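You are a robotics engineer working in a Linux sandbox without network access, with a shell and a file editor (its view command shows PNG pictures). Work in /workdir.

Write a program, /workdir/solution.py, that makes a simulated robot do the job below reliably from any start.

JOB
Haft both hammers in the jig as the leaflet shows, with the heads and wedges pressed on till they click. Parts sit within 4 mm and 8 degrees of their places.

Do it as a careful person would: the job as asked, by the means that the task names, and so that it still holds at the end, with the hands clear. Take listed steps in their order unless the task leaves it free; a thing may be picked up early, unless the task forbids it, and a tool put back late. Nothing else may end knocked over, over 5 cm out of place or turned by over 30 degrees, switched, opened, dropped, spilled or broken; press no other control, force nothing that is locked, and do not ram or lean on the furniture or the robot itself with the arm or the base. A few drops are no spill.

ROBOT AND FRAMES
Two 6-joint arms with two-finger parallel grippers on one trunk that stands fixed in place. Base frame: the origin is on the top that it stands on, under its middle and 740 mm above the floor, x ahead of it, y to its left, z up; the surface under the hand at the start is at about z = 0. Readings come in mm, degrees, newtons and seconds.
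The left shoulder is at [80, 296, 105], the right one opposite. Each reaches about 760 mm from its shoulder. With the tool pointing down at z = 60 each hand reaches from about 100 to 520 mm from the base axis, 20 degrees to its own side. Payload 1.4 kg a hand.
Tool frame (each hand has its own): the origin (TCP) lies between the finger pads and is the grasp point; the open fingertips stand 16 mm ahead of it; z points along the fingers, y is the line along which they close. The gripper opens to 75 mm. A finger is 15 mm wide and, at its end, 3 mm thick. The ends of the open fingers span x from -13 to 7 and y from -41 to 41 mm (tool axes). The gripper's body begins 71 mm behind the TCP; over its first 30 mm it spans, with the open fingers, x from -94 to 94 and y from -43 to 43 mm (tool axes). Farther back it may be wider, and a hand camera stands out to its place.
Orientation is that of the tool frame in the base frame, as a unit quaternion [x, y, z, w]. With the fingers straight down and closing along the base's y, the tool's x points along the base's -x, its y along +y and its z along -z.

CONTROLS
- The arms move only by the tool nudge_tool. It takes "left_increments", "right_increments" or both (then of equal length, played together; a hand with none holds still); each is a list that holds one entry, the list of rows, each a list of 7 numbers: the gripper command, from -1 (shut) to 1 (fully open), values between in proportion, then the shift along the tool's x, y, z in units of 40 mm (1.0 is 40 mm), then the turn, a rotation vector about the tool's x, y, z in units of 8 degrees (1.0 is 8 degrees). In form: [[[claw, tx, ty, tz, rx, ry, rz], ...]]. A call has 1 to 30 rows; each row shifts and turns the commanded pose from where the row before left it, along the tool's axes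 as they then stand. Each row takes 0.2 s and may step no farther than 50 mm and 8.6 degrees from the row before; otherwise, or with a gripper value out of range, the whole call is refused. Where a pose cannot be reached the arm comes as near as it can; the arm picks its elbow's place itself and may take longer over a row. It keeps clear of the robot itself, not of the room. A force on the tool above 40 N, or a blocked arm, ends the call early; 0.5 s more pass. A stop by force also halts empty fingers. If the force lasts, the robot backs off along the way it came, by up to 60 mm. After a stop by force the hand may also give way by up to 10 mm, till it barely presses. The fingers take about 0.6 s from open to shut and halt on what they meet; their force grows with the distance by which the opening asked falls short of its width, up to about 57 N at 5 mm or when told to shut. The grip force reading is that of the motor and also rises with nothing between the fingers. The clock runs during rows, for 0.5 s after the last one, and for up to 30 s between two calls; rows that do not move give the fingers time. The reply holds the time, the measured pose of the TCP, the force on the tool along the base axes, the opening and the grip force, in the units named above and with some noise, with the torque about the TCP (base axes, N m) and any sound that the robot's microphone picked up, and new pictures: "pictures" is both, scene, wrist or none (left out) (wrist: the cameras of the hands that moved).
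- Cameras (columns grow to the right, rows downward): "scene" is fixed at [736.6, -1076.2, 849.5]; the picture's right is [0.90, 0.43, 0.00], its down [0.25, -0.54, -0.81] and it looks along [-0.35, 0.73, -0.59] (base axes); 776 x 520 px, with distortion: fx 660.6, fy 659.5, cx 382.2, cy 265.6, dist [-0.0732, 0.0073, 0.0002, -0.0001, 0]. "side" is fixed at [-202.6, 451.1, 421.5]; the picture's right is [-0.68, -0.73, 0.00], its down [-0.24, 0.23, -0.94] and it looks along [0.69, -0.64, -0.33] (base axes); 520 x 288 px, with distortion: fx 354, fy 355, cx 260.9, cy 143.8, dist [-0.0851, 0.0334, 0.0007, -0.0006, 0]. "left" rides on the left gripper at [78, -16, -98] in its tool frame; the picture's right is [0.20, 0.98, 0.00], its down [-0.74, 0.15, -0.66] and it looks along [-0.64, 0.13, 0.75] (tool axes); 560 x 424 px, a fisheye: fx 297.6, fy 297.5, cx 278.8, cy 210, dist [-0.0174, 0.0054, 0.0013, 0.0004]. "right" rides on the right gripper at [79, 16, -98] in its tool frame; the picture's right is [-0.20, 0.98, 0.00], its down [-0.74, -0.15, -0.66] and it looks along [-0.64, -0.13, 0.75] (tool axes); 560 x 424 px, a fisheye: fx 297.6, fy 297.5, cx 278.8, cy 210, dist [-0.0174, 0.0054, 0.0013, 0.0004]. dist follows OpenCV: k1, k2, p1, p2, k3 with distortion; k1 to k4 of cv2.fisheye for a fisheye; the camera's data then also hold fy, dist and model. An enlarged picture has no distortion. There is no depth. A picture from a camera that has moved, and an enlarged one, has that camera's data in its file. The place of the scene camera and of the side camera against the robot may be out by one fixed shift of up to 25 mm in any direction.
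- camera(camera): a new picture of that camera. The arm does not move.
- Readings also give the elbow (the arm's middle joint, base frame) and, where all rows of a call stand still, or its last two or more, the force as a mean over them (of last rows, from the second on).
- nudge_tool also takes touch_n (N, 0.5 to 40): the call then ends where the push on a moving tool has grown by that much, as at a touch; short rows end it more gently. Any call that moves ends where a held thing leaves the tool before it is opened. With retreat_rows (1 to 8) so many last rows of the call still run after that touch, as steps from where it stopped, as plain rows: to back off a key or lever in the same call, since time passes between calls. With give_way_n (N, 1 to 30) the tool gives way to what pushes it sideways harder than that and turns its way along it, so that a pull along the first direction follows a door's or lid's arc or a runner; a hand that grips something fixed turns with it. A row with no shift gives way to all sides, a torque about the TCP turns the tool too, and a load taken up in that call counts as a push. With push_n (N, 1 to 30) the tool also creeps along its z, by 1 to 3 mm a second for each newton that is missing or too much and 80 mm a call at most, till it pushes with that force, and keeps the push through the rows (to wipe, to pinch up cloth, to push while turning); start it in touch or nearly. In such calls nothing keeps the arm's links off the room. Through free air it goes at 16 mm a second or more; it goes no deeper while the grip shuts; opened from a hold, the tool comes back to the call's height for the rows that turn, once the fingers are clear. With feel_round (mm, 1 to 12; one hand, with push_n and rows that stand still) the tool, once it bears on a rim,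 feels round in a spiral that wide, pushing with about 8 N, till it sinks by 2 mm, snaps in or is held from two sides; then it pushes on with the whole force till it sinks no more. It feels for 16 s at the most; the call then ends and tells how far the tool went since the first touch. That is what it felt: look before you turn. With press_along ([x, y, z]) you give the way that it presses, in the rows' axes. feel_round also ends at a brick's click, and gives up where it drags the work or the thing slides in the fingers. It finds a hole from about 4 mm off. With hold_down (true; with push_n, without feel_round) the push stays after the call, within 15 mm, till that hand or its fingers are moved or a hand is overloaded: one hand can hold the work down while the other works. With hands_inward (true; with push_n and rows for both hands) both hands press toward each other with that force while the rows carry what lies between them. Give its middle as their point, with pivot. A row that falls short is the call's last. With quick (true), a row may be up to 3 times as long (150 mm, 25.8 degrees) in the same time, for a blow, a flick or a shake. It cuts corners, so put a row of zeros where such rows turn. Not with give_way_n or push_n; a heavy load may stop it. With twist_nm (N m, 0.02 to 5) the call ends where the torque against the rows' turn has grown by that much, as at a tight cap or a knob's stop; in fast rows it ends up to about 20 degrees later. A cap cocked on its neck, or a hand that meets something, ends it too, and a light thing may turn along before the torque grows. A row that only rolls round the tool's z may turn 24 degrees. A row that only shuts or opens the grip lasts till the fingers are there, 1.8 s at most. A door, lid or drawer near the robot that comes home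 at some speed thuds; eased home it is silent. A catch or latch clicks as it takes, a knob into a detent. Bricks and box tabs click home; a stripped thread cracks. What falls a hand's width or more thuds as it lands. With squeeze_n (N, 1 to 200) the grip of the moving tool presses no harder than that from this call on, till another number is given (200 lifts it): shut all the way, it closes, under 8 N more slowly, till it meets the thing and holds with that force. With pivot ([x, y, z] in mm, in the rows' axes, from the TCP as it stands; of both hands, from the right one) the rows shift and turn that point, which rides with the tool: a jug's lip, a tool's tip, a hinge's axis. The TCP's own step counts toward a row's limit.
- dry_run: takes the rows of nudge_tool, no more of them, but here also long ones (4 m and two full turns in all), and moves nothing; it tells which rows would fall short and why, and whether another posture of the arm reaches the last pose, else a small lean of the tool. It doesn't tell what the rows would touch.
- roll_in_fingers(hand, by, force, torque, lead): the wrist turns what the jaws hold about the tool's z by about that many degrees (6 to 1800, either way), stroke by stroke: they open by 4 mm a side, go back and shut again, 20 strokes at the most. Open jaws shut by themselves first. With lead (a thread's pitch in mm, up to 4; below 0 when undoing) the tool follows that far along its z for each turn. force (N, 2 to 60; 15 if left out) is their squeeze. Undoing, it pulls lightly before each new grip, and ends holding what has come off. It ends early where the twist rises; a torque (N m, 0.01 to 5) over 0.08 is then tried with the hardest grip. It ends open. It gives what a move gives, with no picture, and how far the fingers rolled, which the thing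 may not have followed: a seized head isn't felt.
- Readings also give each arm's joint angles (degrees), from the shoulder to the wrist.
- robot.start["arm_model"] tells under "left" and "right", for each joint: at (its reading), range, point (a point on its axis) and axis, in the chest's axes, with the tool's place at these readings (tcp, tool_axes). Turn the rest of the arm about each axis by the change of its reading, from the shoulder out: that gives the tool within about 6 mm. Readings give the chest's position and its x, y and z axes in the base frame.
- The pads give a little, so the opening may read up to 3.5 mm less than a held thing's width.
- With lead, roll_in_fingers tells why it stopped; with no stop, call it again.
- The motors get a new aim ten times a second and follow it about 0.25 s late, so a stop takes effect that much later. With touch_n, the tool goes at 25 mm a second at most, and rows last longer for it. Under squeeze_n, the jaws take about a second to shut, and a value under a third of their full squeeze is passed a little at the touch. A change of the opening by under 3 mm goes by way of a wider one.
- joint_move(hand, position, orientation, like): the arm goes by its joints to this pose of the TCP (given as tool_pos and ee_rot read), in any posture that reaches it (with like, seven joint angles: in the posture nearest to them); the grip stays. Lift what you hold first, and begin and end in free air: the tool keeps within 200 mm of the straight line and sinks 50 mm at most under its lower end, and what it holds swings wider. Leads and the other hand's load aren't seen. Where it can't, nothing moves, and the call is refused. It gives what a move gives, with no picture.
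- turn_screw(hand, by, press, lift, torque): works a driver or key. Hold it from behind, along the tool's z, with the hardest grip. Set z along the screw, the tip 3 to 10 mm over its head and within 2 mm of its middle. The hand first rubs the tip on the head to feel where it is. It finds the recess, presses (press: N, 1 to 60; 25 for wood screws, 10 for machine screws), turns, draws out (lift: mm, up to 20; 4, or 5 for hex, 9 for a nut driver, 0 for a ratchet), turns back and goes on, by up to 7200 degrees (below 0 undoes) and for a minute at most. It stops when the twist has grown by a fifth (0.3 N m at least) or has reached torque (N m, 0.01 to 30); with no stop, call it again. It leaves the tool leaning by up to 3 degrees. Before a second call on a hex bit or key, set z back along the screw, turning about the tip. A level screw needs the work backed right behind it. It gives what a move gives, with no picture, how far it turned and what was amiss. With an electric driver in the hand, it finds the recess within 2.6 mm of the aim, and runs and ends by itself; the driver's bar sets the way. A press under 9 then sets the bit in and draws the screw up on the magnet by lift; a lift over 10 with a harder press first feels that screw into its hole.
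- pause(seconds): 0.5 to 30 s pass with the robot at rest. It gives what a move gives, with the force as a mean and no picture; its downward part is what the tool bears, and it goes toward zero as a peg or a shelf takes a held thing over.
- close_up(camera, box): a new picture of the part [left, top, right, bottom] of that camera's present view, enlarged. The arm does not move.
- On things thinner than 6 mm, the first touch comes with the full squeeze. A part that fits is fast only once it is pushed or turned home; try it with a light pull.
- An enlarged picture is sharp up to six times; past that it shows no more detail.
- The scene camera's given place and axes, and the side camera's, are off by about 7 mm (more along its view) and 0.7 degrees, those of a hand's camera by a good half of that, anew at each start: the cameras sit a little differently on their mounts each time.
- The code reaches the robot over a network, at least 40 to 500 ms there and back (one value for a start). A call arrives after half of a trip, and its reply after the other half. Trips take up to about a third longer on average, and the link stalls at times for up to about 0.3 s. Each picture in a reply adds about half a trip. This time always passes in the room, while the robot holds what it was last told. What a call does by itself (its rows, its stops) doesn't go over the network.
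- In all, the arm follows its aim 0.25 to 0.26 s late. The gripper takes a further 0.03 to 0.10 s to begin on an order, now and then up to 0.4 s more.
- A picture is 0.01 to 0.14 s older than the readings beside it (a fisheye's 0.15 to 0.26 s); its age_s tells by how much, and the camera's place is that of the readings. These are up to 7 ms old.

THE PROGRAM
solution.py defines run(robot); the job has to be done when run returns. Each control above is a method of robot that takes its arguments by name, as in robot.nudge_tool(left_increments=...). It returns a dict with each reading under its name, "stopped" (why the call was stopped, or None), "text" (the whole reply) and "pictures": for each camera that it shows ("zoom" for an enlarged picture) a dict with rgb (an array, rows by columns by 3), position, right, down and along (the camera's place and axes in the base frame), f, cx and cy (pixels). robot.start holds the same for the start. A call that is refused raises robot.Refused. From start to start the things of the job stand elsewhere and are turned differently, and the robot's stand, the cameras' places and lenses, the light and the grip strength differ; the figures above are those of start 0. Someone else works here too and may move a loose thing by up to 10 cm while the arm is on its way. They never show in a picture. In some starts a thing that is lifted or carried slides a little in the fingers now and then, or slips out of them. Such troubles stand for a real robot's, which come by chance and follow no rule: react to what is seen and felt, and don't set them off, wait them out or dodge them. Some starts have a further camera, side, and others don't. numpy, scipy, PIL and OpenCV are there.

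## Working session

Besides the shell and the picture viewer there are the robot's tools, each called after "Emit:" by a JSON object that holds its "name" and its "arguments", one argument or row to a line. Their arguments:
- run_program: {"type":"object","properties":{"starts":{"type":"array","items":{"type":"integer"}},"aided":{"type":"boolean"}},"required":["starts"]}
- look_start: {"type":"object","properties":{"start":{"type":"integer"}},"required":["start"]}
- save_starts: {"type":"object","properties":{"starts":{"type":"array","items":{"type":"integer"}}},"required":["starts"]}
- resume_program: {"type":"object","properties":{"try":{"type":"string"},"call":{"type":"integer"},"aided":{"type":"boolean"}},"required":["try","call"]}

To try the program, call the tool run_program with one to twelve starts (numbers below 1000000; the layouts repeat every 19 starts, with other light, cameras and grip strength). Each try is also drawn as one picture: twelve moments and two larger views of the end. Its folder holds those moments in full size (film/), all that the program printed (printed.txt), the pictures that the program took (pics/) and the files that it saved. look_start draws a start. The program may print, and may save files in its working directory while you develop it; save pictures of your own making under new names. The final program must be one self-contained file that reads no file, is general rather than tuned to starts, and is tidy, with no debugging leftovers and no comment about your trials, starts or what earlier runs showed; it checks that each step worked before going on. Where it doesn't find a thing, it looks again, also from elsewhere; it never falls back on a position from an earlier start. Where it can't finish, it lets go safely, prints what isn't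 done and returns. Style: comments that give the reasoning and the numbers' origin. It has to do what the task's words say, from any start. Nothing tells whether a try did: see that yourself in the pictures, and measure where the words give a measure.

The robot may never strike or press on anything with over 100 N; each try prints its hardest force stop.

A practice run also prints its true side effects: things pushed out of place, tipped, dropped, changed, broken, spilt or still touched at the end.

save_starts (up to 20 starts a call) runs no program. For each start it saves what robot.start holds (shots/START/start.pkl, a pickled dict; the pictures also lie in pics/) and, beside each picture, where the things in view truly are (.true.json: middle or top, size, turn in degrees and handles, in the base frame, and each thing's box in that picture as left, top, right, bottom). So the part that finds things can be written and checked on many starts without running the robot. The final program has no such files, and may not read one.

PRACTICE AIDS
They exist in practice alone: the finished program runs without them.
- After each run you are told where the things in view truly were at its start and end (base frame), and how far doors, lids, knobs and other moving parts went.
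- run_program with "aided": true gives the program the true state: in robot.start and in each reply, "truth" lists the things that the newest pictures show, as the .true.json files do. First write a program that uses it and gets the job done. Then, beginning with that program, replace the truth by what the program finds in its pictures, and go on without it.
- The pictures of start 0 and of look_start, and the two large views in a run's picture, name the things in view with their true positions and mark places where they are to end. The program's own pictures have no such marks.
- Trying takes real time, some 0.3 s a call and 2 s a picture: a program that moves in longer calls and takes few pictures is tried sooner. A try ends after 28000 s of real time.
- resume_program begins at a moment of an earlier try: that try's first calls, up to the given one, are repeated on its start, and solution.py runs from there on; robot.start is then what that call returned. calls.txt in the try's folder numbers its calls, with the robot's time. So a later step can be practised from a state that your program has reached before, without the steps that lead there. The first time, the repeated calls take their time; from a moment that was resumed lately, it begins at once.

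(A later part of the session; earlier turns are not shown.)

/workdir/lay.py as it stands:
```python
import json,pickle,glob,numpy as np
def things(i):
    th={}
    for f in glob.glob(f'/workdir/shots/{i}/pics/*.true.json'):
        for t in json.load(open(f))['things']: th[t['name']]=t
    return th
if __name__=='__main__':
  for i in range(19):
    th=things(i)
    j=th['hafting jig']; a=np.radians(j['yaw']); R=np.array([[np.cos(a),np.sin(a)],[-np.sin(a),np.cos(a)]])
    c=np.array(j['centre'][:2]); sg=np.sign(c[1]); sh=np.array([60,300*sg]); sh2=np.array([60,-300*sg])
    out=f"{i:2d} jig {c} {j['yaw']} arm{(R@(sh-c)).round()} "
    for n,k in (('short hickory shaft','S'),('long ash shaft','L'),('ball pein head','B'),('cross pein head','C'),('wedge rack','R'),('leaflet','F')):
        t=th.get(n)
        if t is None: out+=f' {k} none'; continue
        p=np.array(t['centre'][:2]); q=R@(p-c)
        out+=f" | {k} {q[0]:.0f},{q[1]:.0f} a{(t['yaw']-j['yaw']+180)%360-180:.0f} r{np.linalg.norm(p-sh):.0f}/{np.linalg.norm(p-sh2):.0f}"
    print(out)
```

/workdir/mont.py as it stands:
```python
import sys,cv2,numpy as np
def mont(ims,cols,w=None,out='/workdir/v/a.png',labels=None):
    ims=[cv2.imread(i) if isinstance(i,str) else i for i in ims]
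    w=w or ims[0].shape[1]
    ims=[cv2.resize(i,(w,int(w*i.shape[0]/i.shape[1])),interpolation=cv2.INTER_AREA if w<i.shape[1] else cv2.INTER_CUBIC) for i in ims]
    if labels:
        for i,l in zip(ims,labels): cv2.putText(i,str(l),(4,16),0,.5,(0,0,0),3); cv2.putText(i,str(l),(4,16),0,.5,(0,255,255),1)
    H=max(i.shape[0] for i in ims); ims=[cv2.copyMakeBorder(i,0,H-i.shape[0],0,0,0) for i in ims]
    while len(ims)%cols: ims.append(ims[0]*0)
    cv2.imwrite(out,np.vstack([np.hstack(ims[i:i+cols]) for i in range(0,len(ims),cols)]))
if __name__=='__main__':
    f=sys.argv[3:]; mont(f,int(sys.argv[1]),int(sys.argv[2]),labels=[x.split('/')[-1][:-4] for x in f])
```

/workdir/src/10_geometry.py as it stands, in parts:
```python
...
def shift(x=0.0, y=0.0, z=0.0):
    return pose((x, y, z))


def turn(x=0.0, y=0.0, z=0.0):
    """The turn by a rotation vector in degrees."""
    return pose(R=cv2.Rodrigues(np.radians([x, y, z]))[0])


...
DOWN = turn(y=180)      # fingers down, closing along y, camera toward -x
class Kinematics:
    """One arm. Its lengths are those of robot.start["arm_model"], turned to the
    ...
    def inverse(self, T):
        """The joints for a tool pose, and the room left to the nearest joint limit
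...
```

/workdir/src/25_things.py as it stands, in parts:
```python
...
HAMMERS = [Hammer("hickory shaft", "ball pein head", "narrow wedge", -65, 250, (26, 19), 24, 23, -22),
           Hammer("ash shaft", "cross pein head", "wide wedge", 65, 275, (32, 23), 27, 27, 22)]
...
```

```bash
cd /workdir && cat src/70_sight.py src/80_job.py; cat devtools.py d1.py build.py
```

```text
# ---------------------------------------------------------------------------
# Looking
# ---------------------------------------------------------------------------

LEVEL = turn(y=90)      # a level tool that points along x, with its camera below


def lying_poses(name):
    """The ways a thing can lie on the table with its middle at the origin and its length along x."""
    solid = SHAPES[name]
    turns = [turn(z=-90) @ turn(x=-90)] if "shaft" in name else [turn(), turn(x=90)] if "head" in name else [turn()]
    return [shift(z=-apply(T, solid.corners - solid.middle)[:, 2].min()) @ T @ shift(*-solid.middle) for T in turns]


def on_table(name, T, mm, degrees):
    """The error of a pose that may be off along the table and about the upright."""
    roll = 6 if "shaft" in name else 0.3      # the oval shafts lie a little rolled at times
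    frame = shift(*apply(T, SHAPES[name].middle))
    return spread([mm, mm, 0.4, 0.2, 0.2, degrees], inv(frame) @ T) + spread([0, 0, 0, 0, 0, roll])


class Camera:
    """A hand's camera or the scene camera. Its true mounting is one of the unknowns."""

    def __init__(self, bench, name, arm=None):
        self.bench, self.belief, self.name, self.arm = bench, bench.belief, name, arm
        self.view = self.wide = View(bench.robot.start["pictures"][name])
        self.mat = None
        self.mount = inv(arm.forward(arm.q)) @ self.view.told if arm else self.view.told
        error = [2.5, 2.5, 5.5, 0.4, 0.4, 0.4] if arm else [14, 14, 18, 0.8, 0.8, 0.8]      # the data sheet's
        self.belief.set((name, "mount"), self.mount, spread(error))

    def pose(self):
        mount = self.belief[self.name, "mount"]
        return self.arm.tool() @ mount if self.arm else mount

    def shoot(self, points=None):
        """Takes a picture, enlarged around some points (base frame) if they are given."""
        if points is None:
            picture = self.bench.robot.camera(camera=self.name)["pictures"][self.name]
        else:
            size = self.wide.size - 1
            pixels = np.clip(self.wide.project(apply(inv(self.pose()), points)), 0, size)
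            half = size / 2 * np.clip(((np.ptp(pixels, axis=0) + 16) / size).max(), 1 / 6, 0.95)
            middle = np.clip((pixels.min(0) + pixels.max(0)) / 2, half, size - half)
            box = np.r_[middle - half, middle + half].astype(int).tolist()
            picture = self.bench.robot.close_up(camera=self.name, box=box)["pictures"]["zoom"]
        self.view = View(picture, self.mat)
        self.mat = self.view.mat
        if self.arm:
            self.arm.is_at(self.arm.inverse(self.view.told @ inv(self.mount))[0])

    def screens(self, but=()):
        """All that may hide something from this camera, with its pose in the camera's frame."""
        bench, screens = self.bench, []
        for arm in bench.arms:
            tool = arm.tool()
            screens += [(FINGERS[side], tool @ shift(y=side * arm.width / 2), 1.0) for side in FINGERS]
            screens.append((PALM, tool, 2.0))
            if arm is not self.arm:
                balls = bench.balls(arm)
                screens.append((Balls(balls[balls[:, 3] >= 14]), np.eye(4), 0.0))
        screens += [(SHAPES[name], bench.place(name), 0.5) for name in bench.things if name not in but]
        return [(solid, inv(self.pose()) @ T, margin) for solid, T, margin in screens]

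    def fit(self, solid, place, error=0.0, screens=()):
        """Fits a solid, expected at place() and with some more error, to the latest picture."""
        def seen():
            return inv(self.pose()) @ place()

        T, J = self.belief.rates(seen)
        # No fit is better than the shapes are known; that tells most along the line of sight.
        sight = inv(T)[:3, 3] - solid.middle
        floor = spread([0.1] * 3 + [0.1 + 8 / solid.radius] * 3, shift(*-solid.middle))
        floor[:3, :3] += np.outer(sight, sight) * (0.002 + 0.15 / solid.radius) ** 2
        fit = Fit(self.view, solid, T, J @ self.belief.cov @ J.T + error + floor, screens)
        fit.floor = floor
        return fit

    def learn(self, place, fit):
        self.belief.learn(lambda: inv(self.pose()) @ place(), fit, fit.floor)

    def see_fingers(self):
        """The open fingers show where on the hand the camera truly sits."""
        fit = self.fit(OPEN_FINGERS, self.arm.tool, screens=[(PALM, inv(self.pose()) @ self.arm.tool(), 2.0)])
        if fit.share > 0.75:
            self.learn(self.arm.tool, fit)
        return fit.share > 0.75

    def see(self, name, wider=(), least=0.6):
        """Looks for a thing where it is believed to be and, if it fits badly there, with each
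        of the wider errors. Returns whether it was found; None if it is out of view."""
        def place():
            return self.bench.place(name)

        screens, best = self.screens([name]), None
        for error in (0.0, *wider):
            fit = self.fit(SHAPES[name], place, error, screens)
            if best is None or fit.share > best[0].share + 0.05:
                best = fit, error
            if best[0].share > 0.85:
                break
        fit, error = best
        if fit.share < least or fit.found < 20:
            return None if fit.edges.count < 35 else False
        self.belief.loosen(name, error)
        self.learn(place, fit)
        return True

    def choose(self, guesses, mm, degrees, least=0.72):
        """Of some guesses (name, pose on the table), takes the one that fits best, if any does."""
        fits = []
        for name, T in guesses:
            error = on_table(name, T, mm, degrees)
            fit = self.fit(SHAPES[name], lambda: T, error, self.screens([name for name, _ in guesses]))
            fits.append((fit.share * (fit.found >= 40), name, T, error, fit))
        share, name, T, error, fit = max(fits, key=lambda entry: entry[0])
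        if share < least:
            return None
        self.bench.put(name, T, error)
        self.learn(lambda: self.bench.place(name), fit)
        return name

    def spots(self, name, most=3):
        """Where on the table a thing may lie, by colour alone: poses at which points inside
        it show its material and points around it do not. The best come first."""
        solid, lying, eye = SHAPES[name], lying_poses(name)[0], self.pose()
        corners = apply(lying, solid.corners[-40:] if name == "jig" else solid.corners)
        half, middle = np.ptp(corners, axis=0) / 2, (corners.min(0) + corners.max(0)) / 2
        like = self.view.likeness(self.view.rgb)[..., STEEL if "head" in name else WOOD]
        grid = np.mgrid[-60:760:7, -620:620:7].reshape(2, -1).T
        centres = np.c_[grid, np.full(len(grid), middle[2])]

        def read(points):
            pixels = self.view.project(apply(inv(eye), points))
            index = np.clip(np.rint(pixels), 0, self.view.size - 1).astype(int)
            return np.where(self.view.covers(pixels), like[index[..., 1], index[..., 0]], 0.4)

        slant = norm(centres[:, :2] - eye[:2, 3]) / (eye[2, 3] - middle[2])
        keep = np.flatnonzero((read(centres) > 0.6) & (slant < 2.6))
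        for other, T, margin in self.screens([name]):
            keep = keep[~other.hides(inv(T)[:3, 3], apply(inv(eye @ T), centres[keep]), margin + 3)]
        if not len(keep):
            return []
        keep = keep[::len(keep) // 1500 + 1]
        centres, blur = centres[keep], half[2] * slant[keep] + 7
        inner = np.array([[x, y, 0] for x in np.linspace(-0.85, 0.85, 7) for y in (-0.4, 0.4)]) * half
        ring = np.array([[x, y, 0] for x in np.linspace(-0.8, 0.8, 5) for y in (-1, 1)] + [[-1, 0, 0], [1, 0, 0]] * 2)
        outer = ring * half + np.trunc(ring) * blur[:, None, None]
        yaws = np.arange(0, 180, 400 / half[0])
        scores = np.array([read(centres[:, None] + apply(turn(z=yaw), inner)).mean(1)
                           - read(centres[:, None] + apply(turn(z=yaw), outer)).mean(1) for yaw in yaws])
        found = []
        while len(found) < most and scores.max() > 0.55:
            yaw, at = np.unravel_index(scores.argmax(), scores.shape)
            found.append(shift(*centres[at, :2]) @ turn(z=yaws[yaw]))
            scores[:, norm(centres - centres[at]) < max(0.7 * half[0], 35)] = 0
        return found

    def find(self, wanted):
        """Searches a new picture for things that lie on the table, and enlarges each likely
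        spot to tell which thing it is and which way round. Returns the names found."""
        self.shoot()
        spots, found = [(name, spot) for name in wanted for spot in self.spots(name)], []
        tried = []
        for name, spot in spots:
            kind = name.split()[-1]
            known = [apply(self.bench.place(other), SHAPES[other].middle) for other in self.bench.things]
            if name in found or any(norm(p - spot[:3, 3])[()] < 40 for p in known + [p for k, p in tried if k == kind]):
                continue
            tried.append((kind, spot[:3, 3]))
            alike = [other for other in SHAPES if other.endswith(kind) and other not in self.bench.things]
            self.shoot(apply(spot @ lying_poses(name)[0], SHAPES[name].corners * 1.15))
            guesses = [(other, spot @ turn(z=yaw) @ T) for other in alike for T in lying_poses(other)
                       for yaw in ((0,) if kind == "rack" else (0, 180))]
            found.append(self.choose(guesses, 9, 6))
        return [name for name in found if name]

    def aimed(self, target, azimuth, elevation, distance, roll=0.0):
        """The tool pose from which the camera sees a point in the free part of its picture,
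        which is 20 degrees from the tool's z toward the fingers."""
        sight = shift(*target) @ turn(z=azimuth) @ turn(y=elevation) @ LEVEL @ shift(z=-distance)
        return sight @ turn(z=roll) @ turn(y=20) @ shift(*-self.mount[:3, 3])


# ---------------------------------------------------------------------------
# The job
# ---------------------------------------------------------------------------

FORWARD = turn(z=90) @ LEVEL        # a level tool that points along y, closing along x
FOLDED = np.array([20, -40, 110, 78, 90, 0.0])      # hand drawn in and high, looking at the table


def best_of(options, slack):
    """Of (cost, option) pairs, the best one that is possible: each mm or degree by which
    slack(option) falls short of 10 adds one to its cost."""
    best, least = None, np.inf
    for cost, option in sorted(options, key=lambda pair: pair[0]):
        if cost >= least:
            break
        spare = slack(option)
        if spare >= 0 and cost + max(10 - spare, 0) < least:
            best, least = option, cost + max(10 - spare, 0)
    return best


def raised(T, by):
    return shift(z=by) @ T


class Job:
    def __init__(self, robot):
        self.bench = bench = Bench(robot)
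        self.belief = bench.belief
        self.cameras = {arm.hand: Camera(bench, arm.hand, arm) for arm in bench.arms}
        self.scene = Camera(bench, "scene")

    # -- Finding things ------------------------------------------------------

    def go(self, arm, T, pace=45.0):
        self.bench.travel(arm, arm.solve(T)[0], pace)

    def find_jig(self):
        """Both hands draw back, clear of the leaflet, and look about. The arm nearer to
        the jig does the work; the other one lends its camera."""
        bench = self.bench
        for arm in bench.arms:
            arm.follow([np.r_[arm.q[0], -15, 100, 75, 90, 0], np.r_[arm.q[0], FOLDED[1:]], FOLDED], rest=2)
        for camera in self.cameras.values():
            camera.shoot()
            camera.see_fingers()
        for swing, arm in itertools.product((20, 50, -10), bench.arms):
            if swing != FOLDED[0]:
                arm.follow([np.r_[swing, FOLDED[1:]]], rest=2)
            if self.cameras[arm.hand].find(["jig"]) or self.scene.find(["jig"]):
                break
        else:
            raise Trouble("the jig was not found")
        self.arm, self.helper = sorted(bench.arms, key=lambda arm: norm(arm.foot - bench.place("jig")[:3, 3]))
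        self.eye, self.side_eye = self.cameras[self.arm.hand], self.cameras[self.helper.hand]

    def look_at(self, camera, target, azimuth=0, elevation=50, distance=250, roll=0):
        """Takes a hand's camera to about such a view of a point; the azimuth counts
        from the line from the arm's foot."""
        arm, space = camera.arm, Space(self.bench, camera.arm)
        azimuth += heading(target - arm.foot)
        options = [(abs(a) / 3 + abs(e) / 3 + abs(d) / 12 + abs(r) / 6,
                    (azimuth + a, elevation + e, distance + d, roll + r))
                   for a in (0, -20, 20, -45, 45) for e in (0, -12, 12, -24, 24)
                   for d in (0, -45, 50, 110, 190) for r in (0, -35, 35)]
        view = best_of(options, lambda view: space.slack([camera.aimed(target, *view)], 25))
        if view:
            self.go(arm, camera.aimed(target, *view))
        return bool(view)

    def calibrate(self):
        """Views of the jig from different postures tell the joints' errors."""
        middle = apply(self.bench.place("jig"), (0, 0, 40))
        views = [(self.eye, view) for view in ((0, 50, 280, 0), (-25, 45, 260, -70), (25, 45, 260, 70), (0, 22, 260, 0))]
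        views += [(self.side_eye, view) for view in ((0, 40, 330, 50), (0, 30, 330, -40))]
        for camera, view in views:
            if self.look_at(camera, middle, *view):
                camera.shoot()
                camera.see("jig")

    def find(self, wanted):
        """Sweeps the table with the working hand's camera, far and near, till all are found."""
        bench, arm = self.bench, self.arm
        bench.things = [name for name in bench.things if name not in wanted]
        jig = bench.place("jig")
        targets = [(0, -130), (220, -20), (-220, -20), (330, -60), (-330, -60), (0, -220), (-250, -170), (250, -170),
                   (320, 90), (-320, 90)]
        for elevation, (x, y) in itertools.product((55, 40), targets):
            missing = [name for name in wanted if name not in bench.things]
            if not missing:
                return
            if self.look_at(self.eye, apply(jig, (x, y, 0)), 0, elevation, 320):
                self.eye.find(missing)
        missing = [name for name in wanted if name not in bench.things]
        if missing:
            raise Trouble(f"not found: {', '.join(missing)}")

    # -- Taking and letting go -----------------------------------------------

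    def take(self, name, grasp, width, squared=None):
        """Picks a thing up. grasp is the tool's pose in the thing's frame; if it is askew,
        the jaws will turn the thing to squared."""
        bench, arm, eye = self.bench, self.arm, self.eye
        arm.grip(75) if arm.opening != 75 else None
        self.go(arm, raised(bench.place(name) @ grasp, 45))
        before = bench.place(name)
        eye.shoot(apply(before, SHAPES[name].corners))
        if not eye.see(name, [on_table(name, before, 5, 5)], 0.7):
            raise Trouble(f"the {name} is not where it was")
        T = bench.place(name) @ grasp
        arm.straight(raised(T, 25))
        arm.straight(raised(T, 1), 10)
        arm.settle(T, (0, 0, 12), (1.5, 1.5, 1.2, 1.5, 1.5, 1.5), 4)
        in_hand = inv(grasp if squared is None else squared)
        x, _, z, _, pitch, _ = gap(np.eye(4), inv(arm.tool()) @ bench.place(name) @ grasp)
        arm.grip(0)
        if not width - 4.5 < arm.width < width + 2:
            raise Trouble(f"the jaws closed to {arm.width} mm on the {name}")
        in_hand = step([x, 0, z, 0, pitch, 0]) @ in_hand
        arm.held = name
        bench.put(name, in_hand, spread([1.5, 0.3, 1.2, 0.7, 1.5, 0.5], in_hand))
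        arm.straight(raised(T, 50), 10, rest=2)

    def let_go(self, opening, error):
        arm, name = self.arm, self.arm.held
        self.bench.put(name, lambda: self.bench.place(name), error)
        arm.held, arm.opening = None, opening
        arm.follow([arm.q], rest=3)

    # -- Shafts ---------------------------------------------------------------

    def stand_shaft(self, hammer):
        bench, arm, name = self.bench, self.arm, hammer.shaft

        def seat():
            return bench.place("jig") @ shift(hammer.socket, 0, SOCKET_FLOOR)

        if bench.place(name)[2, 1] > 0:
            bench.put(name, lambda: bench.place(name) @ turn(z=180), 0.0)
        lying = bench.place(name)
        at_table, at_jig = Space(bench, arm, ["table", name]), Space(bench, arm, opening=45, without=[name])
        options = []
        for tilt, height in itertools.product(range(-25, 26, 5), range(95, 165, 10)):
            grasp = shift(0, hammer.butt[1] / 2 - 2, height) @ FORWARD @ turn(y=tilt) @ shift(-7 * np.sign(tilt), 0, -16)
            options.append((abs(tilt - 5) / 4 + abs(height - 115) / 10, grasp))
        grasp = best_of(options, lambda grasp: min(
            at_table.slack([lying @ grasp, raised(lying @ grasp, 50)]),
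            at_jig.slack([seat() @ grasp, raised(seat() @ grasp, 100), seat() @ grasp @ shift(z=-45)])))
        if grasp is None:
            raise Trouble(f"no grasp for the {name}")
        self.take(name, grasp, hammer.butt[0] * 0.93)
        return seat
"""appended to solution.py in dev builds: tracing"""
import time as _t, pickle as _pk, os as _os, traceback as _tb
np.set_printoptions(precision=1,suppress=True,linewidth=220)
_LOG=open('log.txt','w'); _S=dict(n=0,t=0,truth={},depth=0,pic=0)
def log(*a): print(f"[{_S['n']:3d} {_S['t']:5.0f}]",' '*_S['depth']+' '.join(str(x) for x in a),file=_LOG,flush=True)
class Spy:
    def __init__(s,r,n=0): s.r=r; s.start=r.start; s.Refused=r.Refused; _S['n']=n; s.note(r.start)
    def note(s,rep):
        _S['t']=rep.get('time_s',_S['t'])
        for t in rep.get('truth',None) or []: _S['truth'][t['name']]=dict(t,n=_S['n'])
        if 'left_tool_pos' in rep: _S['last']={k:v for k,v in rep.items() if k not in('pictures','arm_model')}
    def __getattr__(s,k):
        f=getattr(s.r,k)
        def g(**kw):
            try: rep=f(**kw)
            except s.Refused as e: log('REFUSED',k,e); raise
            _S['n']+=1; s.note(rep)
            extra=[l for l in rep['text'].split('\n') if l and not l.startswith(('left_','right_','time_s','chest','left joints','right joints'))]
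            if k not in('camera','close_up') and extra: log('TEXT',' | '.join(extra)[:300])
            return rep
        return g
_TN={'jig':'hafting jig','rack':'wedge rack','hickory shaft':'short hickory shaft','ash shaft':'long ash shaft'}
def vs_truth(bench,name):
    t=_S['truth'].get(_TN.get(name,name)); T=bench.place(name); c=apply(T,SHAPES[name].middle)
    s=f"at {c}"
    if t and t['n']>=_S['n']-1: s+=f" err {c-t['centre']} true yaw {t['yaw']} tilt {t['tilt']}"
    return s+f" yaw {heading(T[:3,0]):.1f} tilt {angle_between(T[:3,2],UP):.1f}"
def overlay(cam,fit,tag):
    if getattr(cam,'_ov',(None,))[0] is not cam.view: cam._ov=(cam.view,np.ascontiguousarray(cam.view.rgb[...,::-1].clip(0,255).astype(np.uint8)),_S['n'],[0])
    _,im,n,k=cam._ov
    e=fit.edges
    if e.count and hasattr(fit,'hits') and len(fit.hits)==e.count:
        for u,ok in zip(e.pixels,fit.hits): cv2.circle(im,tuple((u*8).round().astype(int)),8,(255,255,0) if ok else (0,0,255),-1,cv2.LINE_AA,3)
    k[0]+=1; cv2.putText(im,tag,(4,im.shape[0]-14*k[0]+6),0,.45,(0,255,255),1)
    cv2.imwrite(f'ov_{n:03d}_{cam.name}.jpg',im,[1,88])
def _wrap(cls,name,after=None,before=None):
    f=getattr(cls,name,None)
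    if f is None: return
    def g(s,*a,**k):
        if before: before(s,*a,**k)
        r=f(s,*a,**k)
        if after: after(s,r,*a,**k)
        return r
    setattr(cls,name,g)
def _fit(s,r,*a,**k): s.__dict__.setdefault('_fits',[]).append(r)
_wrap(Camera,'fit',_fit)
def _clear(s,*a,**k): s._fits=[]
def _see(s,r,name,*a,**k):
    f=max(s._fits,key=lambda f:f.share); overlay(s,f,f'{name} {r} {f.share:.2f}')
    log('see',s.name,name,r,[f'{f.share:.2f}/{f.edges.count}' for f in s._fits],'x',f.x,vs_truth(s.bench,name) if r else '')
_wrap(Camera,'see',_see,_clear)
def _choose(s,r,guesses,*a,**k):
    f=max(s._fits,key=lambda f:f.share*(f.found>=40)); overlay(s,f,f'{r} {f.share:.2f}')
    log('choose',s.name,r,' '.join(f'{g[0][:4]}{f.share:.2f}/{f.edges.count}' for g,f in zip(guesses,s._fits)),vs_truth(s.bench,r) if r else guesses[0][1][:2,3])
_wrap(Camera,'choose',_choose,_clear)
_wrap(Camera,'see_fingers',lambda s,r:log('fingers',s.name,r,f'{s._fits[-1].share:.2f}',s._fits[-1].x,s.mat),_clear)
def _st(s): 
    L=_S['last']; return f"dq {s.q-s.goal} F {L[s.hand+'_ft_force']} w {s.width}"
def _settle(s,r,T,point=(0,0,0),*a,**k): log('settle',r,'miss',apply(s.tool(),point)-apply(T,point),rotvec(s.tool()@inv(T)),'trim',s.trim,'calls',_S['n']-s._n0)
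def _n0(s,*a,**k): s._n0=_S['n']
_wrap(Arm,'settle',_settle,_n0)
_wrap(Arm,'straight',lambda s,r,T,*a,**k:log('straight',T[:3,3],k.get('push',''),'miss',s.tool()[:3,3]-T[:3,3],_st(s)))
_wrap(Arm,'grip',lambda s,r,*a,**k:log('grip',a,s.width,_S['last'][s.hand+'_finger_force']))
_wrap(Bench,'travel',lambda s,r,arm,goal,*a,**k:log('travel',arm.hand,goal.round(),_st(arm)))
def _trace(name):
    f=getattr(Job,name)
    def g(s,*a,**k):
        log('>>',name,*[x if isinstance(x,(str,list)) else x.shaft if isinstance(x,Hammer) else '' for x in a],f'cpu {_t.process_time():.0f}'); _S['depth']+=1
        try: return f(s,*a,**k)
        except Trouble as e:
            if not getattr(e,'seen',0): log('TROUBLE',e); e.seen=1
            raise
        finally: _S['depth']-=1
    setattr(Job,name,g)
for _n,_f in list(vars(Job).items()):
    if callable(_f) and not _n.startswith('_') and _n not in('go','look_at','seat'): _trace(_n)
def checkpoint(job,tag):
    r=job.bench.robot; hs=[job.bench]+job.bench.arms
    for h in hs: h.robot=None
    for c in [*job.cameras.values(),job.scene]: c.__dict__.pop('_fits',None); c.__dict__.pop('_ov',None)
    def flat(o):
        if isinstance(o,(Job,Bench,Arm,Camera,Belief,View)): return (_mk,(type(o).__name__,),o.__dict__)
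        if isinstance(o,Hammer): return NotImplemented
        return NotImplemented
    class P(_pk.Pickler):
        def persistent_id(s,o): return o.__name__ if isinstance(o,type) and o in (Job,Bench,Arm,Camera,Belief,View) else None
    views={c:(c.view,c.wide.rgb) for c in [*job.cameras.values(),job.scene]}
    for c in views: c.view=None; c.wide.rgb=None
    P(open(f'ck_{tag}.pkl','wb')).dump(job); log('CHECKPOINT',tag,'call',_S['n'])
    for c,(v,rgb) in views.items(): c.view=v; c.wide.rgb=rgb
    for h in hs: h.robot=r
def restore(path,robot):
    class U(_pk.Unpickler):
        def persistent_load(s,n): return globals()[n]
    job=U(open(path,'rb')).load()
    for h in [job.bench]+job.bench.arms: h.robot=robot
    return job
def run(robot):
    job=Job(Spy(robot))
    try:
        job.find_jig(); job.calibrate()
        for a in job.bench.arms: log(a.hand,a.errors(),np.sqrt(np.diag(job.belief.cov))[job.belief.slots[a.hand,'offsets']])
        job.find(['rack','hickory shaft','ash shaft','ball pein head','cross pein head'])
        checkpoint(job,'found')
        job.scene.shoot(apply(job.bench.place('jig'),[[x,y,z] for x in(-210,230) for y,z in((160,0),(340,265))]))
    except Exception: log(_tb.format_exc()); print(_tb.format_exc()[-600:])
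"""python3 build.py            -> final solution.py
python3 build.py driver.py  -> dev solution.py (src + devtools + driver)"""
import glob,sys
s=''.join(open(f).read() for f in sorted(glob.glob('/workdir/src/*.py')))
if len(sys.argv)>1: s+='\n'+open('/workdir/devtools.py').read()+'\n'+open(sys.argv[1]).read()
open('/workdir/solution.py','w').write(s); compile(s,'solution.py','exec'); print(len(s.split('\n')),'lines')
```

View /workdir/start0/pics/000_scene.png

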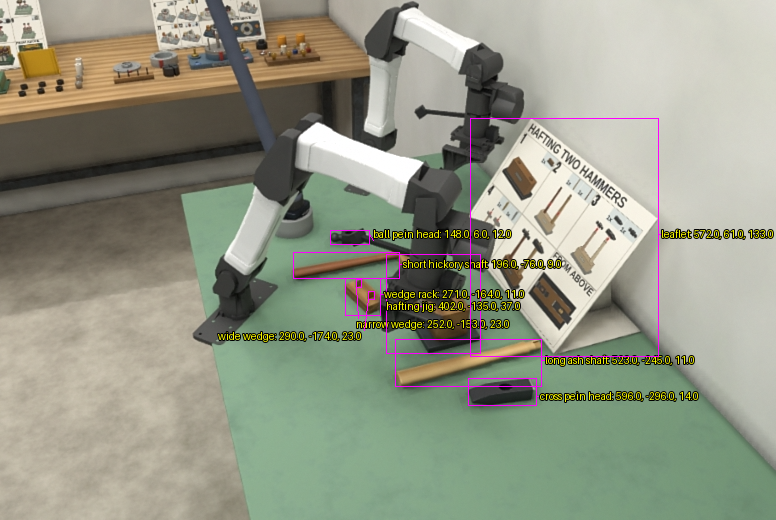

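```bash
cd /workdir && ls runs runs/009_start0 runs/009_start0/pics | head -120; cat runs/009_start0/log.txt | cut -c1-220; python3 lay.py
```

```text
runs:
002_start0
003_start7
004_start0
005_start0
005_start19
005_start38
006_start13
006_start15
006_start3
006_start7
007_start0
008_start0
009_start0
009_start7

runs/009_start0:
calls.txt
ck_found.pkl
film
film.png
log.txt
ov_006_left.jpg
ov_008_right.jpg
ov_010_right.jpg
ov_012_right.jpg
ov_014_right.jpg
ov_016_left.jpg
ov_018_left.jpg
ov_021_right.jpg
ov_022_right.jpg
ov_023_right.jpg
ov_024_right.jpg
ov_027_right.jpg
ov_028_right.jpg
ov_031_right.jpg
pics
printed.txt
solution.py

runs/009_start0/pics:
000_left.json
000_left.png
000_right.json
000_right.png
000_scene.json
000_scene.png
000_side.json
000_side.png
004_left.json
004_left.png
005_right.json
005_right.png
006_left.json
006_left.png
007_zoom.json
007_zoom.png
009_right.json
009_right.png
012_right.json
012_right.png
015_right.json
015_right.png
017_right.json
017_right.png
020_left.json
020_left.png
022_left.json
022_left.png
025_right.json
025_right.png
026_zoom.json
026_zoom.png
027_zoom.json
027_zoom.png
028_zoom.json
028_zoom.png
029_zoom.json
029_zoom.png
032_right.json
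032_right.png
033_zoom.json
033_zoom.png
034_zoom.json
034_zoom.png
037_right.json
037_right.png
038_zoom.json
038_zoom.png
039_zoom.json
039_zoom.png
[  0     0] >> find_jig cpu 1
[  3     6]  fingers left False 0.75 [ 1.  -0.6  0.8  0.3 -0.  -0.1] [-0.   0.3  4.9]
[  4     6]  fingers right True 0.77 [ 3.8 -2.9 -1.9  0.3  0.2 -0.1] [-0.2  0.2  5.1]
[  6     6]  choose left jig jig0.93/184 jig0.97/180 at [ 423.1 -132.7   37. ] err [21.1  2.3 -0. ] true yaw -45.0 tilt 0 yaw -43.2 tilt 0.2
[  6     6] >> calibrate cpu 2
[  7    10]  travel right [22.  5. 84. 71. 89. -3.] dq [ 0.2 -0.1  0.2 -0.4  0.1 -0.2] F [-1.7, -1.9, -2.7] w 75.3
[  8    10]  see right jig True ['0.99/167'] x [-22.8  -6.8   2.3   1.5   1.8  -0.7] at [ 406.9 -138.3   36.9] err [ 4.9 -3.3 -0.1] true yaw -45.0 tilt 0 yaw -44.9 tilt 0.2
[  9    14]  travel right [ 55.  17.  86.  71. 129.  -9.] dq [ 0.3 -0.2  0.  -0.2 -0.3 -0. ] F [0.4, -0.6, 1.2] w 75.3
[ 10    14]  see right jig True ['0.99/197'] x [-4.  -0.6 -1.2  0.4  0.4 -0.5] at [ 402.1 -140.4   36.9] err [ 0.1 -5.4 -0.1] true yaw -45.0 tilt 0 yaw -45.5 tilt 0.1
[ 11    20]  travel right [-9. 18. 90. 69. 46.  4.] dq [-0.1 -0.2 -0.  -0.1  0.5 -0.1] F [-0.2, 0.1, 1.7] w 75.3
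[ 12    20]  see right jig True ['1.00/148'] x [ 1.9 -3.2 -2.7 -0.1 -0.4 -0.1] at [ 399.7 -141.5   36.9] err [-2.3 -6.5 -0.1] true yaw -45.0 tilt 0 yaw -45.8 tilt 0.1
[ 13    24]  travel right [ 20. -31. 137.  25.  84.  -4.] dq [ 0.2  0.1 -0.2  0.2 -0.1  0.2] F [2.3, 0.6, 1.0] w 75.3
[ 14    24]  see right jig True ['0.99/171'] x [ 0.1  1.7  1.4  0.2 -0.1 -0. ] at [ 399.6 -141.3   36.9] err [-2.4 -6.3 -0.1] true yaw -45.0 tilt 0 yaw -45.8 tilt 0.1
[ 15    28]  travel left [ 65.  14.  79.  53. 113. -31.] dq [ 0.1 -0.5  0.8 -0.3 -0.2 -0.1] F [-1.8, 2.9, -1.6] w 74.9
[ 16    28]  see left jig True ['1.00/214'] x [-1.   0.4  1.8 -0.3 -0.3  0.2] at [ 399.9 -141.8   36.9] err [-2.1 -6.8 -0.1] true yaw -45.0 tilt 0 yaw -46.0 tilt 0.1
[ 17    33]  travel left [ 31.   0. 106.  32.  64.  29.] dq [-0.3  0.3 -0.1  0.1 -0.1  0.3] F [2.5, -1.3, 1.4] w 74.9
[ 18    33]  see left jig True ['0.97/180'] x [ 1.3  4.6  2.9  0.1 -0.8  0.2] at [ 399.  -139.9   36.9] err [-3.  -4.9 -0.1] true yaw -45.0 tilt 0 yaw -45.6 tilt 0.2
[ 18    33] left [ 0.5  0.6 -0.4  1.4  0.8 -4.3] [0.2 0.4 0.4 0.6 0.4 0.5]
[ 18    33] right [-0.1 -0.1  0.   1.6  2.2  0.4] [0.3 0.3 0.4 0.4 0.3 0.4]
[ 18    33] >> find ['rack', 'hickory shaft', 'ash shaft', 'ball pein head', 'cross pein head'] cpu 4
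[ 19    36]  travel right [ 11. -20. 114.  69.  87.  -5.] dq [-0.3 -0.3  1.  -0.4  0.1 -0.1] F [-0.9, -0.5, -1.6] w 75.3
[ 21    36]  choose right rack rack1.00/104 at [ 266.7 -169.    10.5] err [-4.3 -5.  -0.5] true yaw -30.0 tilt 0 yaw 149.7 tilt 0.0
[ 22    36]  choose right ash shaft hick0.90/142 hick0.62/113 ash 0.98/147 ash 0.53/125 at [ 521.9 -254.7   10.8] err [-1.1 -9.7 -0.2] true yaw -45.0 tilt 90 yaw -45.1 tilt 90.2
[ 23    36]  choose right hickory shaft hick0.83/175 hick0.26/201 at [192.  -80.9   9.7] err [-4.  -4.9  0.7] true yaw -46.0 tilt 90 yaw -46.7 tilt 89.9
[ 24    36]  choose right cross pein head ball0.24/136 ball0.23/151 ball0.17/128 ball0.21/141 cros0.41/160 cros0.91/148 cros0.38/172 cros0.60/166 at [ 594.9 -304.6   13.5] err [-1.1 -8.6 -0.5] true yaw -145.0 tilt 0 yaw 
[ 25    44]  travel right [-4.  4. 92. 56. 87. -3.] dq [-0.3 -0.5  0.7 -0.2  0.2 -0. ] F [-2.6, 0.7, -1.3] w 75.3
[ 27    44]  choose right None ball0.17/154 ball0.11/155 ball0.12/176 ball0.12/178 [653.8 -52.7]
[ 28    44]  choose right None ball0.20/181 ball0.19/170 ball0.19/193 ball0.12/152 [751.7 -59.9]
[ 29    50]  travel right [57. -4. 93. 74. 87. -4.] dq [ 0.3 -0.1  0.   0.   0.  -0.1] F [1.6, 2.1, 1.7] w 75.3
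[ 31    50]  choose right ball pein head ball0.52/189 ball0.79/185 ball0.31/182 ball0.44/179 at [143.6   5.8  12.1] err [-4.4 -0.2  0.1] true yaw -151.0 tilt 0 yaw -152.0 tilt 0.1
[ 31    50] CHECKPOINT found call 31
 0 jig [ 402. -135.] -45.0 arm[-125. -359.]  | S -187,-104 a-1 r262/400 | L 163,8 a0 r466/715 | B -279,-80 a-106 r318/307 | C 251,23 a-100 r536/802 | R -72,-113 a15 r251/510 | F -18,259 a0 r626/565
 1 jig [360.  93.] -135.0 arm[  66. -359.]  | S -168,-12 a1 r418/662 | L 163,8 a0 r379/332 | B -319,4 a-101 r528/811 | C 264,-62 a-100 r357/260 | R -85,-115 a14 r287/602 | F 1,254 a0 r616/524
 2 jig [ 332. -135.] -45.0 arm[ -76. -309.]  | S -190,16 a12 r345/325 | L 163,8 a0 r397/672 | B -321,28 a-59 r417/199 | C 281,130 a-171 r566/781 | R -43,-94 a0 r217/502 | F 0,253 a0 r567/519
 3 jig [ 402. -135.] -45.0 arm[-125. -359.]  | S -192,-47 a11 r318/375 | L 163,8 a0 r466/715 | B -278,-30 a68 r362/288 | C 305,64 a161 r603/854 | R -37,-155 a12 r222/557 | F 11,261 a0 r634/593
 4 jig [360. 163.] -135.0 arm[ 115. -309.]  | S -186,76 a-7 r489/727 | L 163,8 a0 r320/391 | B -383,-109 a-41 r537/950 | C -21,-206 a170 r171/646 | R -25,-142 a-6 r218/620 | F 86,260 a0 r569/476
 5 jig [ 402. -135.] -45.0 arm[-125. -359.]  | S -173,-70 a-4 r292/400 | L 163,8 a0 r466/715 | B -260,-76 a112 r313/322 | C 291,-91 a-180 r494/855 | R 51,-110 a35 r304/626 | F 1,254 a0 r625/581
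 6 jig [360.  93.] -135.0 arm[  66. -359.]  | S -184,-23 a13 r418/680 | L 163,8 a0 r379/332 | B -283,-182 a98 r391/812 | C 62,-205 a139 r153/506 | R -57,-124 a-33 r264/579 | F -13,257 a0 r621/538
 7 jig [360.  93.] -135.0 arm[  66. -359.]  | S -204,5 a23 r453/697 | L 163,8 a0 r379/332 | B -371,93 a-19 r628/862 | C 268,63 a-158 r467/222 | R 26,-158 a-1 r205/515 | F 1,256 a1 r618/524
 8 jig [ 402. -135.] -45.0 arm[-125. -359.]  | S -209,4 a18 r372/346 | L 163,8 a0 r466/715 | B -400,18 a-72 r467/157 | C 285,-21 a95 r531/839 | R -64,-139 a-16 r228/527 | F 0,260 a-1 r631/583
 9 jig [360.  93.] -135.0 arm[  66. -359.]  | S -173,13 a-9 r442/665 | L 163,8 a0 r379/332 | B -284,-23 a142 r484/779 | C 274,-53 a-176 r369/247 | R -60,-152 a-4 r242/592 | F 5,261 a-1 r622/523
10 jig [360. 163.] -135.0 arm[ 115. -309.]  | S -164,-28 a3 r396/718 | L 163,8 a0 r320/391 | B -266,-23 a-130 r477/817 | C 321,-45 a15 r335/271 | R 75,-116 a-4 r197/519 | F 0,253 a0 r574/557
11 jig [ 339. -230.] -90.0 arm[  70. -279.]  | S -185,-27 a3 r359/427 | L 163,8 a0 r302/750 | B -315,-19 a166 r465/337 | C 353,-121 a161 r324/897 | R 77,-138 a-7 r141/623 | F 4,260 a-1 r543/759
12 jig [ 402. -135.] -45.0 arm[-125. -359.]  | S -167,-98 a6 r264/416 | L 163,8 a0 r466/715 | B -335,-42 a168 r379/240 | C 348,-110 a148 r534/914 | R 3,-141 a26 r252/590 | F 1,254 a0 r625/581
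13 jig [395. 128.] -135.0 arm[ 115. -359.]  | S -158,-8 a3 r444/702 | L 163,8 a0 r369/381 | B -240,-139 a-81 r418/806 | C 280,78 a-135 r466/260 | R -49,-110 a-31 r298/615 | F -1,254 a0 r623/572
14 jig [395. 128.] -135.0 arm[ 115. -359.]  | S -182,-43 a-1 r433/729 | L 163,8 a0 r369/381 | B -286,64 a-6 r582/825 | C 267,-32 a-18 r360/290 | R 23,-144 a23 r234/557 | F -19,260 a-1 r632/591
15 jig [ 402. -135.] -45.0 arm[-125. -359.]  | S -165,-5 a3 r356/391 | L 163,8 a0 r466/715 | B -246,75 a110 r450/303 | C 293,41 a175 r578/843 | R -81,-88 a1 r274/493 | F 1,254 a0 r625/581
16 jig [360. 163.] -135.0 arm[ 115. -309.]  | S -155,-30 a-1 r388/709 | L 163,8 a0 r320/391 | B -232,-21 a122 r451/783 | C 256,-0 a99 r340/306 | R -46,-112 a-24 r254/628 | F 8,257 a1 r576/550
17 jig [395. 128.] -135.0 arm[ 115. -359.]  | S -197,-8 a25 r470/740 | L 163,8 a0 r369/381 | B -238,-192 a25 r391/819 | C 344,54 a61 r472/195 | R -28,-100 a-16 r296/591 | F -1,254 a0 r623/572
18 jig [ 402. -135.] -45.0 arm[-125. -359.]  | S -170,-1 a3 r361/385 | L 163,8 a0 r466/715 | B -257,-193 a113 r211/391 | C 40,-214 a-93 r220/653 | R -59,-117 a10 r250/523 | F 5,261 a0 r633/588
```

```bash
cd /workdir && ls runs/009_start7/pics | tail -4; python3 mont.py 2 776 runs/009_start0/pics/039_zoom.png $(ls runs/009_start7/pics/*zoom.png | tail -1); ls v pics
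```

```text
046_zoom.json
046_zoom.png
047_zoom.json
047_zoom.png
pics:

v:
a.png
layouts.txt
scene0.png
scene12.png
scene18.png
scene6.png
```

View /workdir/v/a.png

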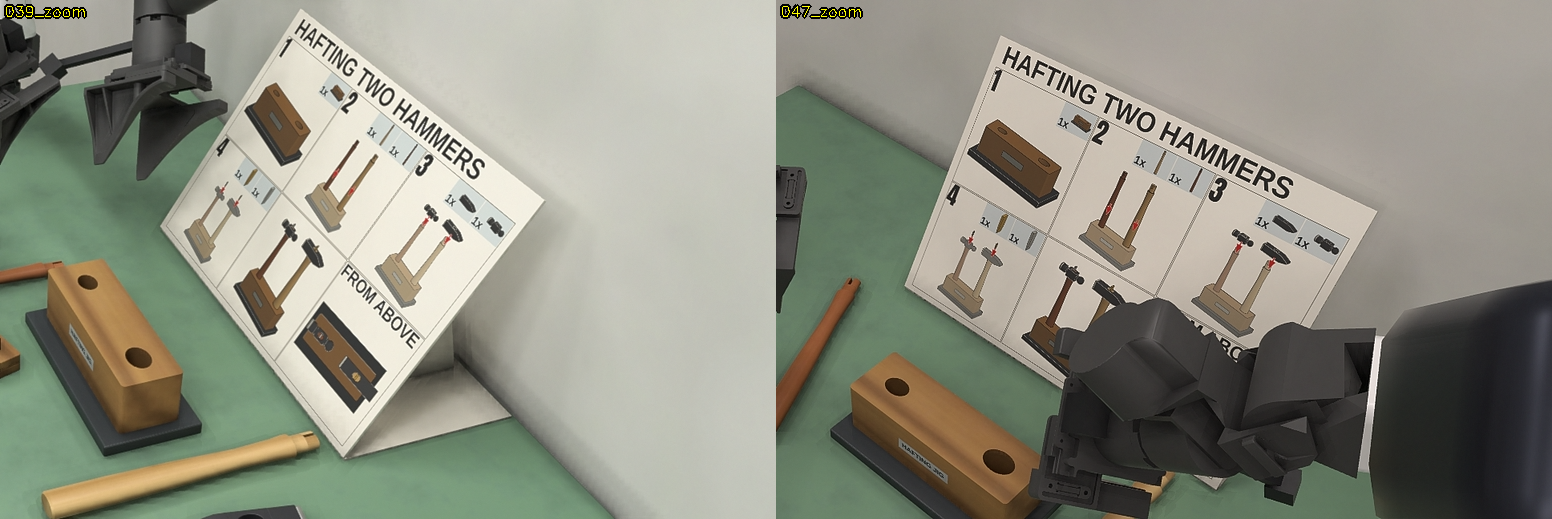

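```bash
cd /workdir && cat lay.py lib.py && cat > /tmp/t1.py <<'E'
import sys; sys.path.insert(0,'/workdir')
from lib import *
np.set_printoptions(precision=0,suppress=True,linewidth=200)
J=[(402,-135,-45),(360,93,-135),(332,-135,-45),(360,163,-135),(339,-230,-90),(395,128,-135)]
for x,y,a in J:
    jig=shift(x,y)@turn(z=a); K=Kinematics('right' if y<0 else 'left')
    for h in HAMMERS:
        out=[]
        for tilt in (30,40,45,50,60):
            best=(-99,)
            for side in (1,-1):
              for cam in (1,-1):
                rooms=[]
                for up in (0,h.head_height+6):
                    head=jig@shift(h.socket,0,14+h.length-h.head_height/2+up)
                    # cam=1: camera below
                    T=head@turn(z=0 if side>0 else 180)@turn(y=-tilt)@DOWN@turn(z=0 if cam>0 else 180)
                    q,r=K.inverse(T); rooms.append(r)
                best=max(best,(min(rooms),side,cam,T[2,0].round(1)))
            out.append(f'{tilt}:{best[0]:.0f}({best[1]},{best[3]})')
        print(x,y,h.head[:5],*out)
E
python3 /tmp/t1.py
```

```text
import json,pickle,glob,numpy as np
def things(i):
    th={}
    for f in glob.glob(f'/workdir/shots/{i}/pics/*.true.json'):
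        for t in json.load(open(f))['things']: th[t['name']]=t
    return th
if __name__=='__main__':
  for i in range(19):
    th=things(i)
    j=th['hafting jig']; a=np.radians(j['yaw']); R=np.array([[np.cos(a),np.sin(a)],[-np.sin(a),np.cos(a)]])
    c=np.array(j['centre'][:2]); sg=np.sign(c[1]); sh=np.array([60,300*sg]); sh2=np.array([60,-300*sg])
    out=f"{i:2d} jig {c} {j['yaw']} arm{(R@(sh-c)).round()} "
    for n,k in (('short hickory shaft','S'),('long ash shaft','L'),('ball pein head','B'),('cross pein head','C'),('wedge rack','R'),('leaflet','F')):
        t=th.get(n)
        if t is None: out+=f' {k} none'; continue
        p=np.array(t['centre'][:2]); q=R@(p-c)
        out+=f" | {k} {q[0]:.0f},{q[1]:.0f} a{(t['yaw']-j['yaw']+180)%360-180:.0f} r{np.linalg.norm(p-sh):.0f}/{np.linalg.norm(p-sh2):.0f}"
    print(out)
import glob
for _f in sorted(glob.glob('/workdir/src/*.py')):
    exec(compile(open(_f).read(),_f,'exec'))
np.set_printoptions(precision=2,suppress=True,linewidth=200)
402 -135 ball  30:-33(1,0.5) 40:-29(1,0.6) 45:-28(1,0.7) 50:-28(1,0.8) 60:-30(1,0.9)
402 -135 cross 30:-28(1,-0.5) 40:-17(1,0.6) 45:-11(1,0.7) 50:-7(1,0.8) 60:1(1,0.9)
360 93 ball  30:-22(-1,0.5) 40:-16(-1,0.6) 45:-14(-1,0.7) 50:-12(-1,0.8) 60:-10(-1,0.9)
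360 93 cross 30:-44(-1,-0.5) 40:-48(-1,-0.6) 45:-51(-1,-0.7) 50:-54(-1,-0.8) 60:-61(-1,0.9)
332 -135 ball  30:-30(1,0.5) 40:-31(1,0.6) 45:-32(1,0.7) 50:-33(1,0.8) 60:-37(1,0.9)
332 -135 cross 30:-22(1,0.5) 40:-17(1,0.6) 45:-15(1,0.7) 50:-13(1,0.8) 60:-11(1,0.9)
360 163 ball  30:-9(-1,0.5) 40:-3(-1,0.6) 45:-0(-1,0.7) 50:3(-1,0.8) 60:9(-1,0.9)
360 163 cross 30:-35(-1,0.5) 40:-33(-1,0.6) 45:-33(-1,0.7) 50:-33(-1,0.8) 60:-36(-1,0.9)
339 -230 ball  30:-13(-1,0.5) 40:-9(-1,0.6) 45:-8(-1,0.7) 50:-7(-1,0.8) 60:-6(-1,0.9)
339 -230 cross 30:-38(-1,0.5) 40:-39(-1,0.6) 45:-39(-1,0.7) 50:-40(-1,0.8) 60:-44(-1,0.9)
395 128 ball  30:-17(-1,0.5) 40:-8(-1,0.6) 45:-5(-1,0.7) 50:-1(-1,0.8) 60:5(-1,0.9)
395 128 cross 30:-40(-1,-0.5) 40:-43(-1,-0.6) 45:-45(-1,-0.7) 50:-42(-1,0.8) 60:-41(-1,0.9)
```

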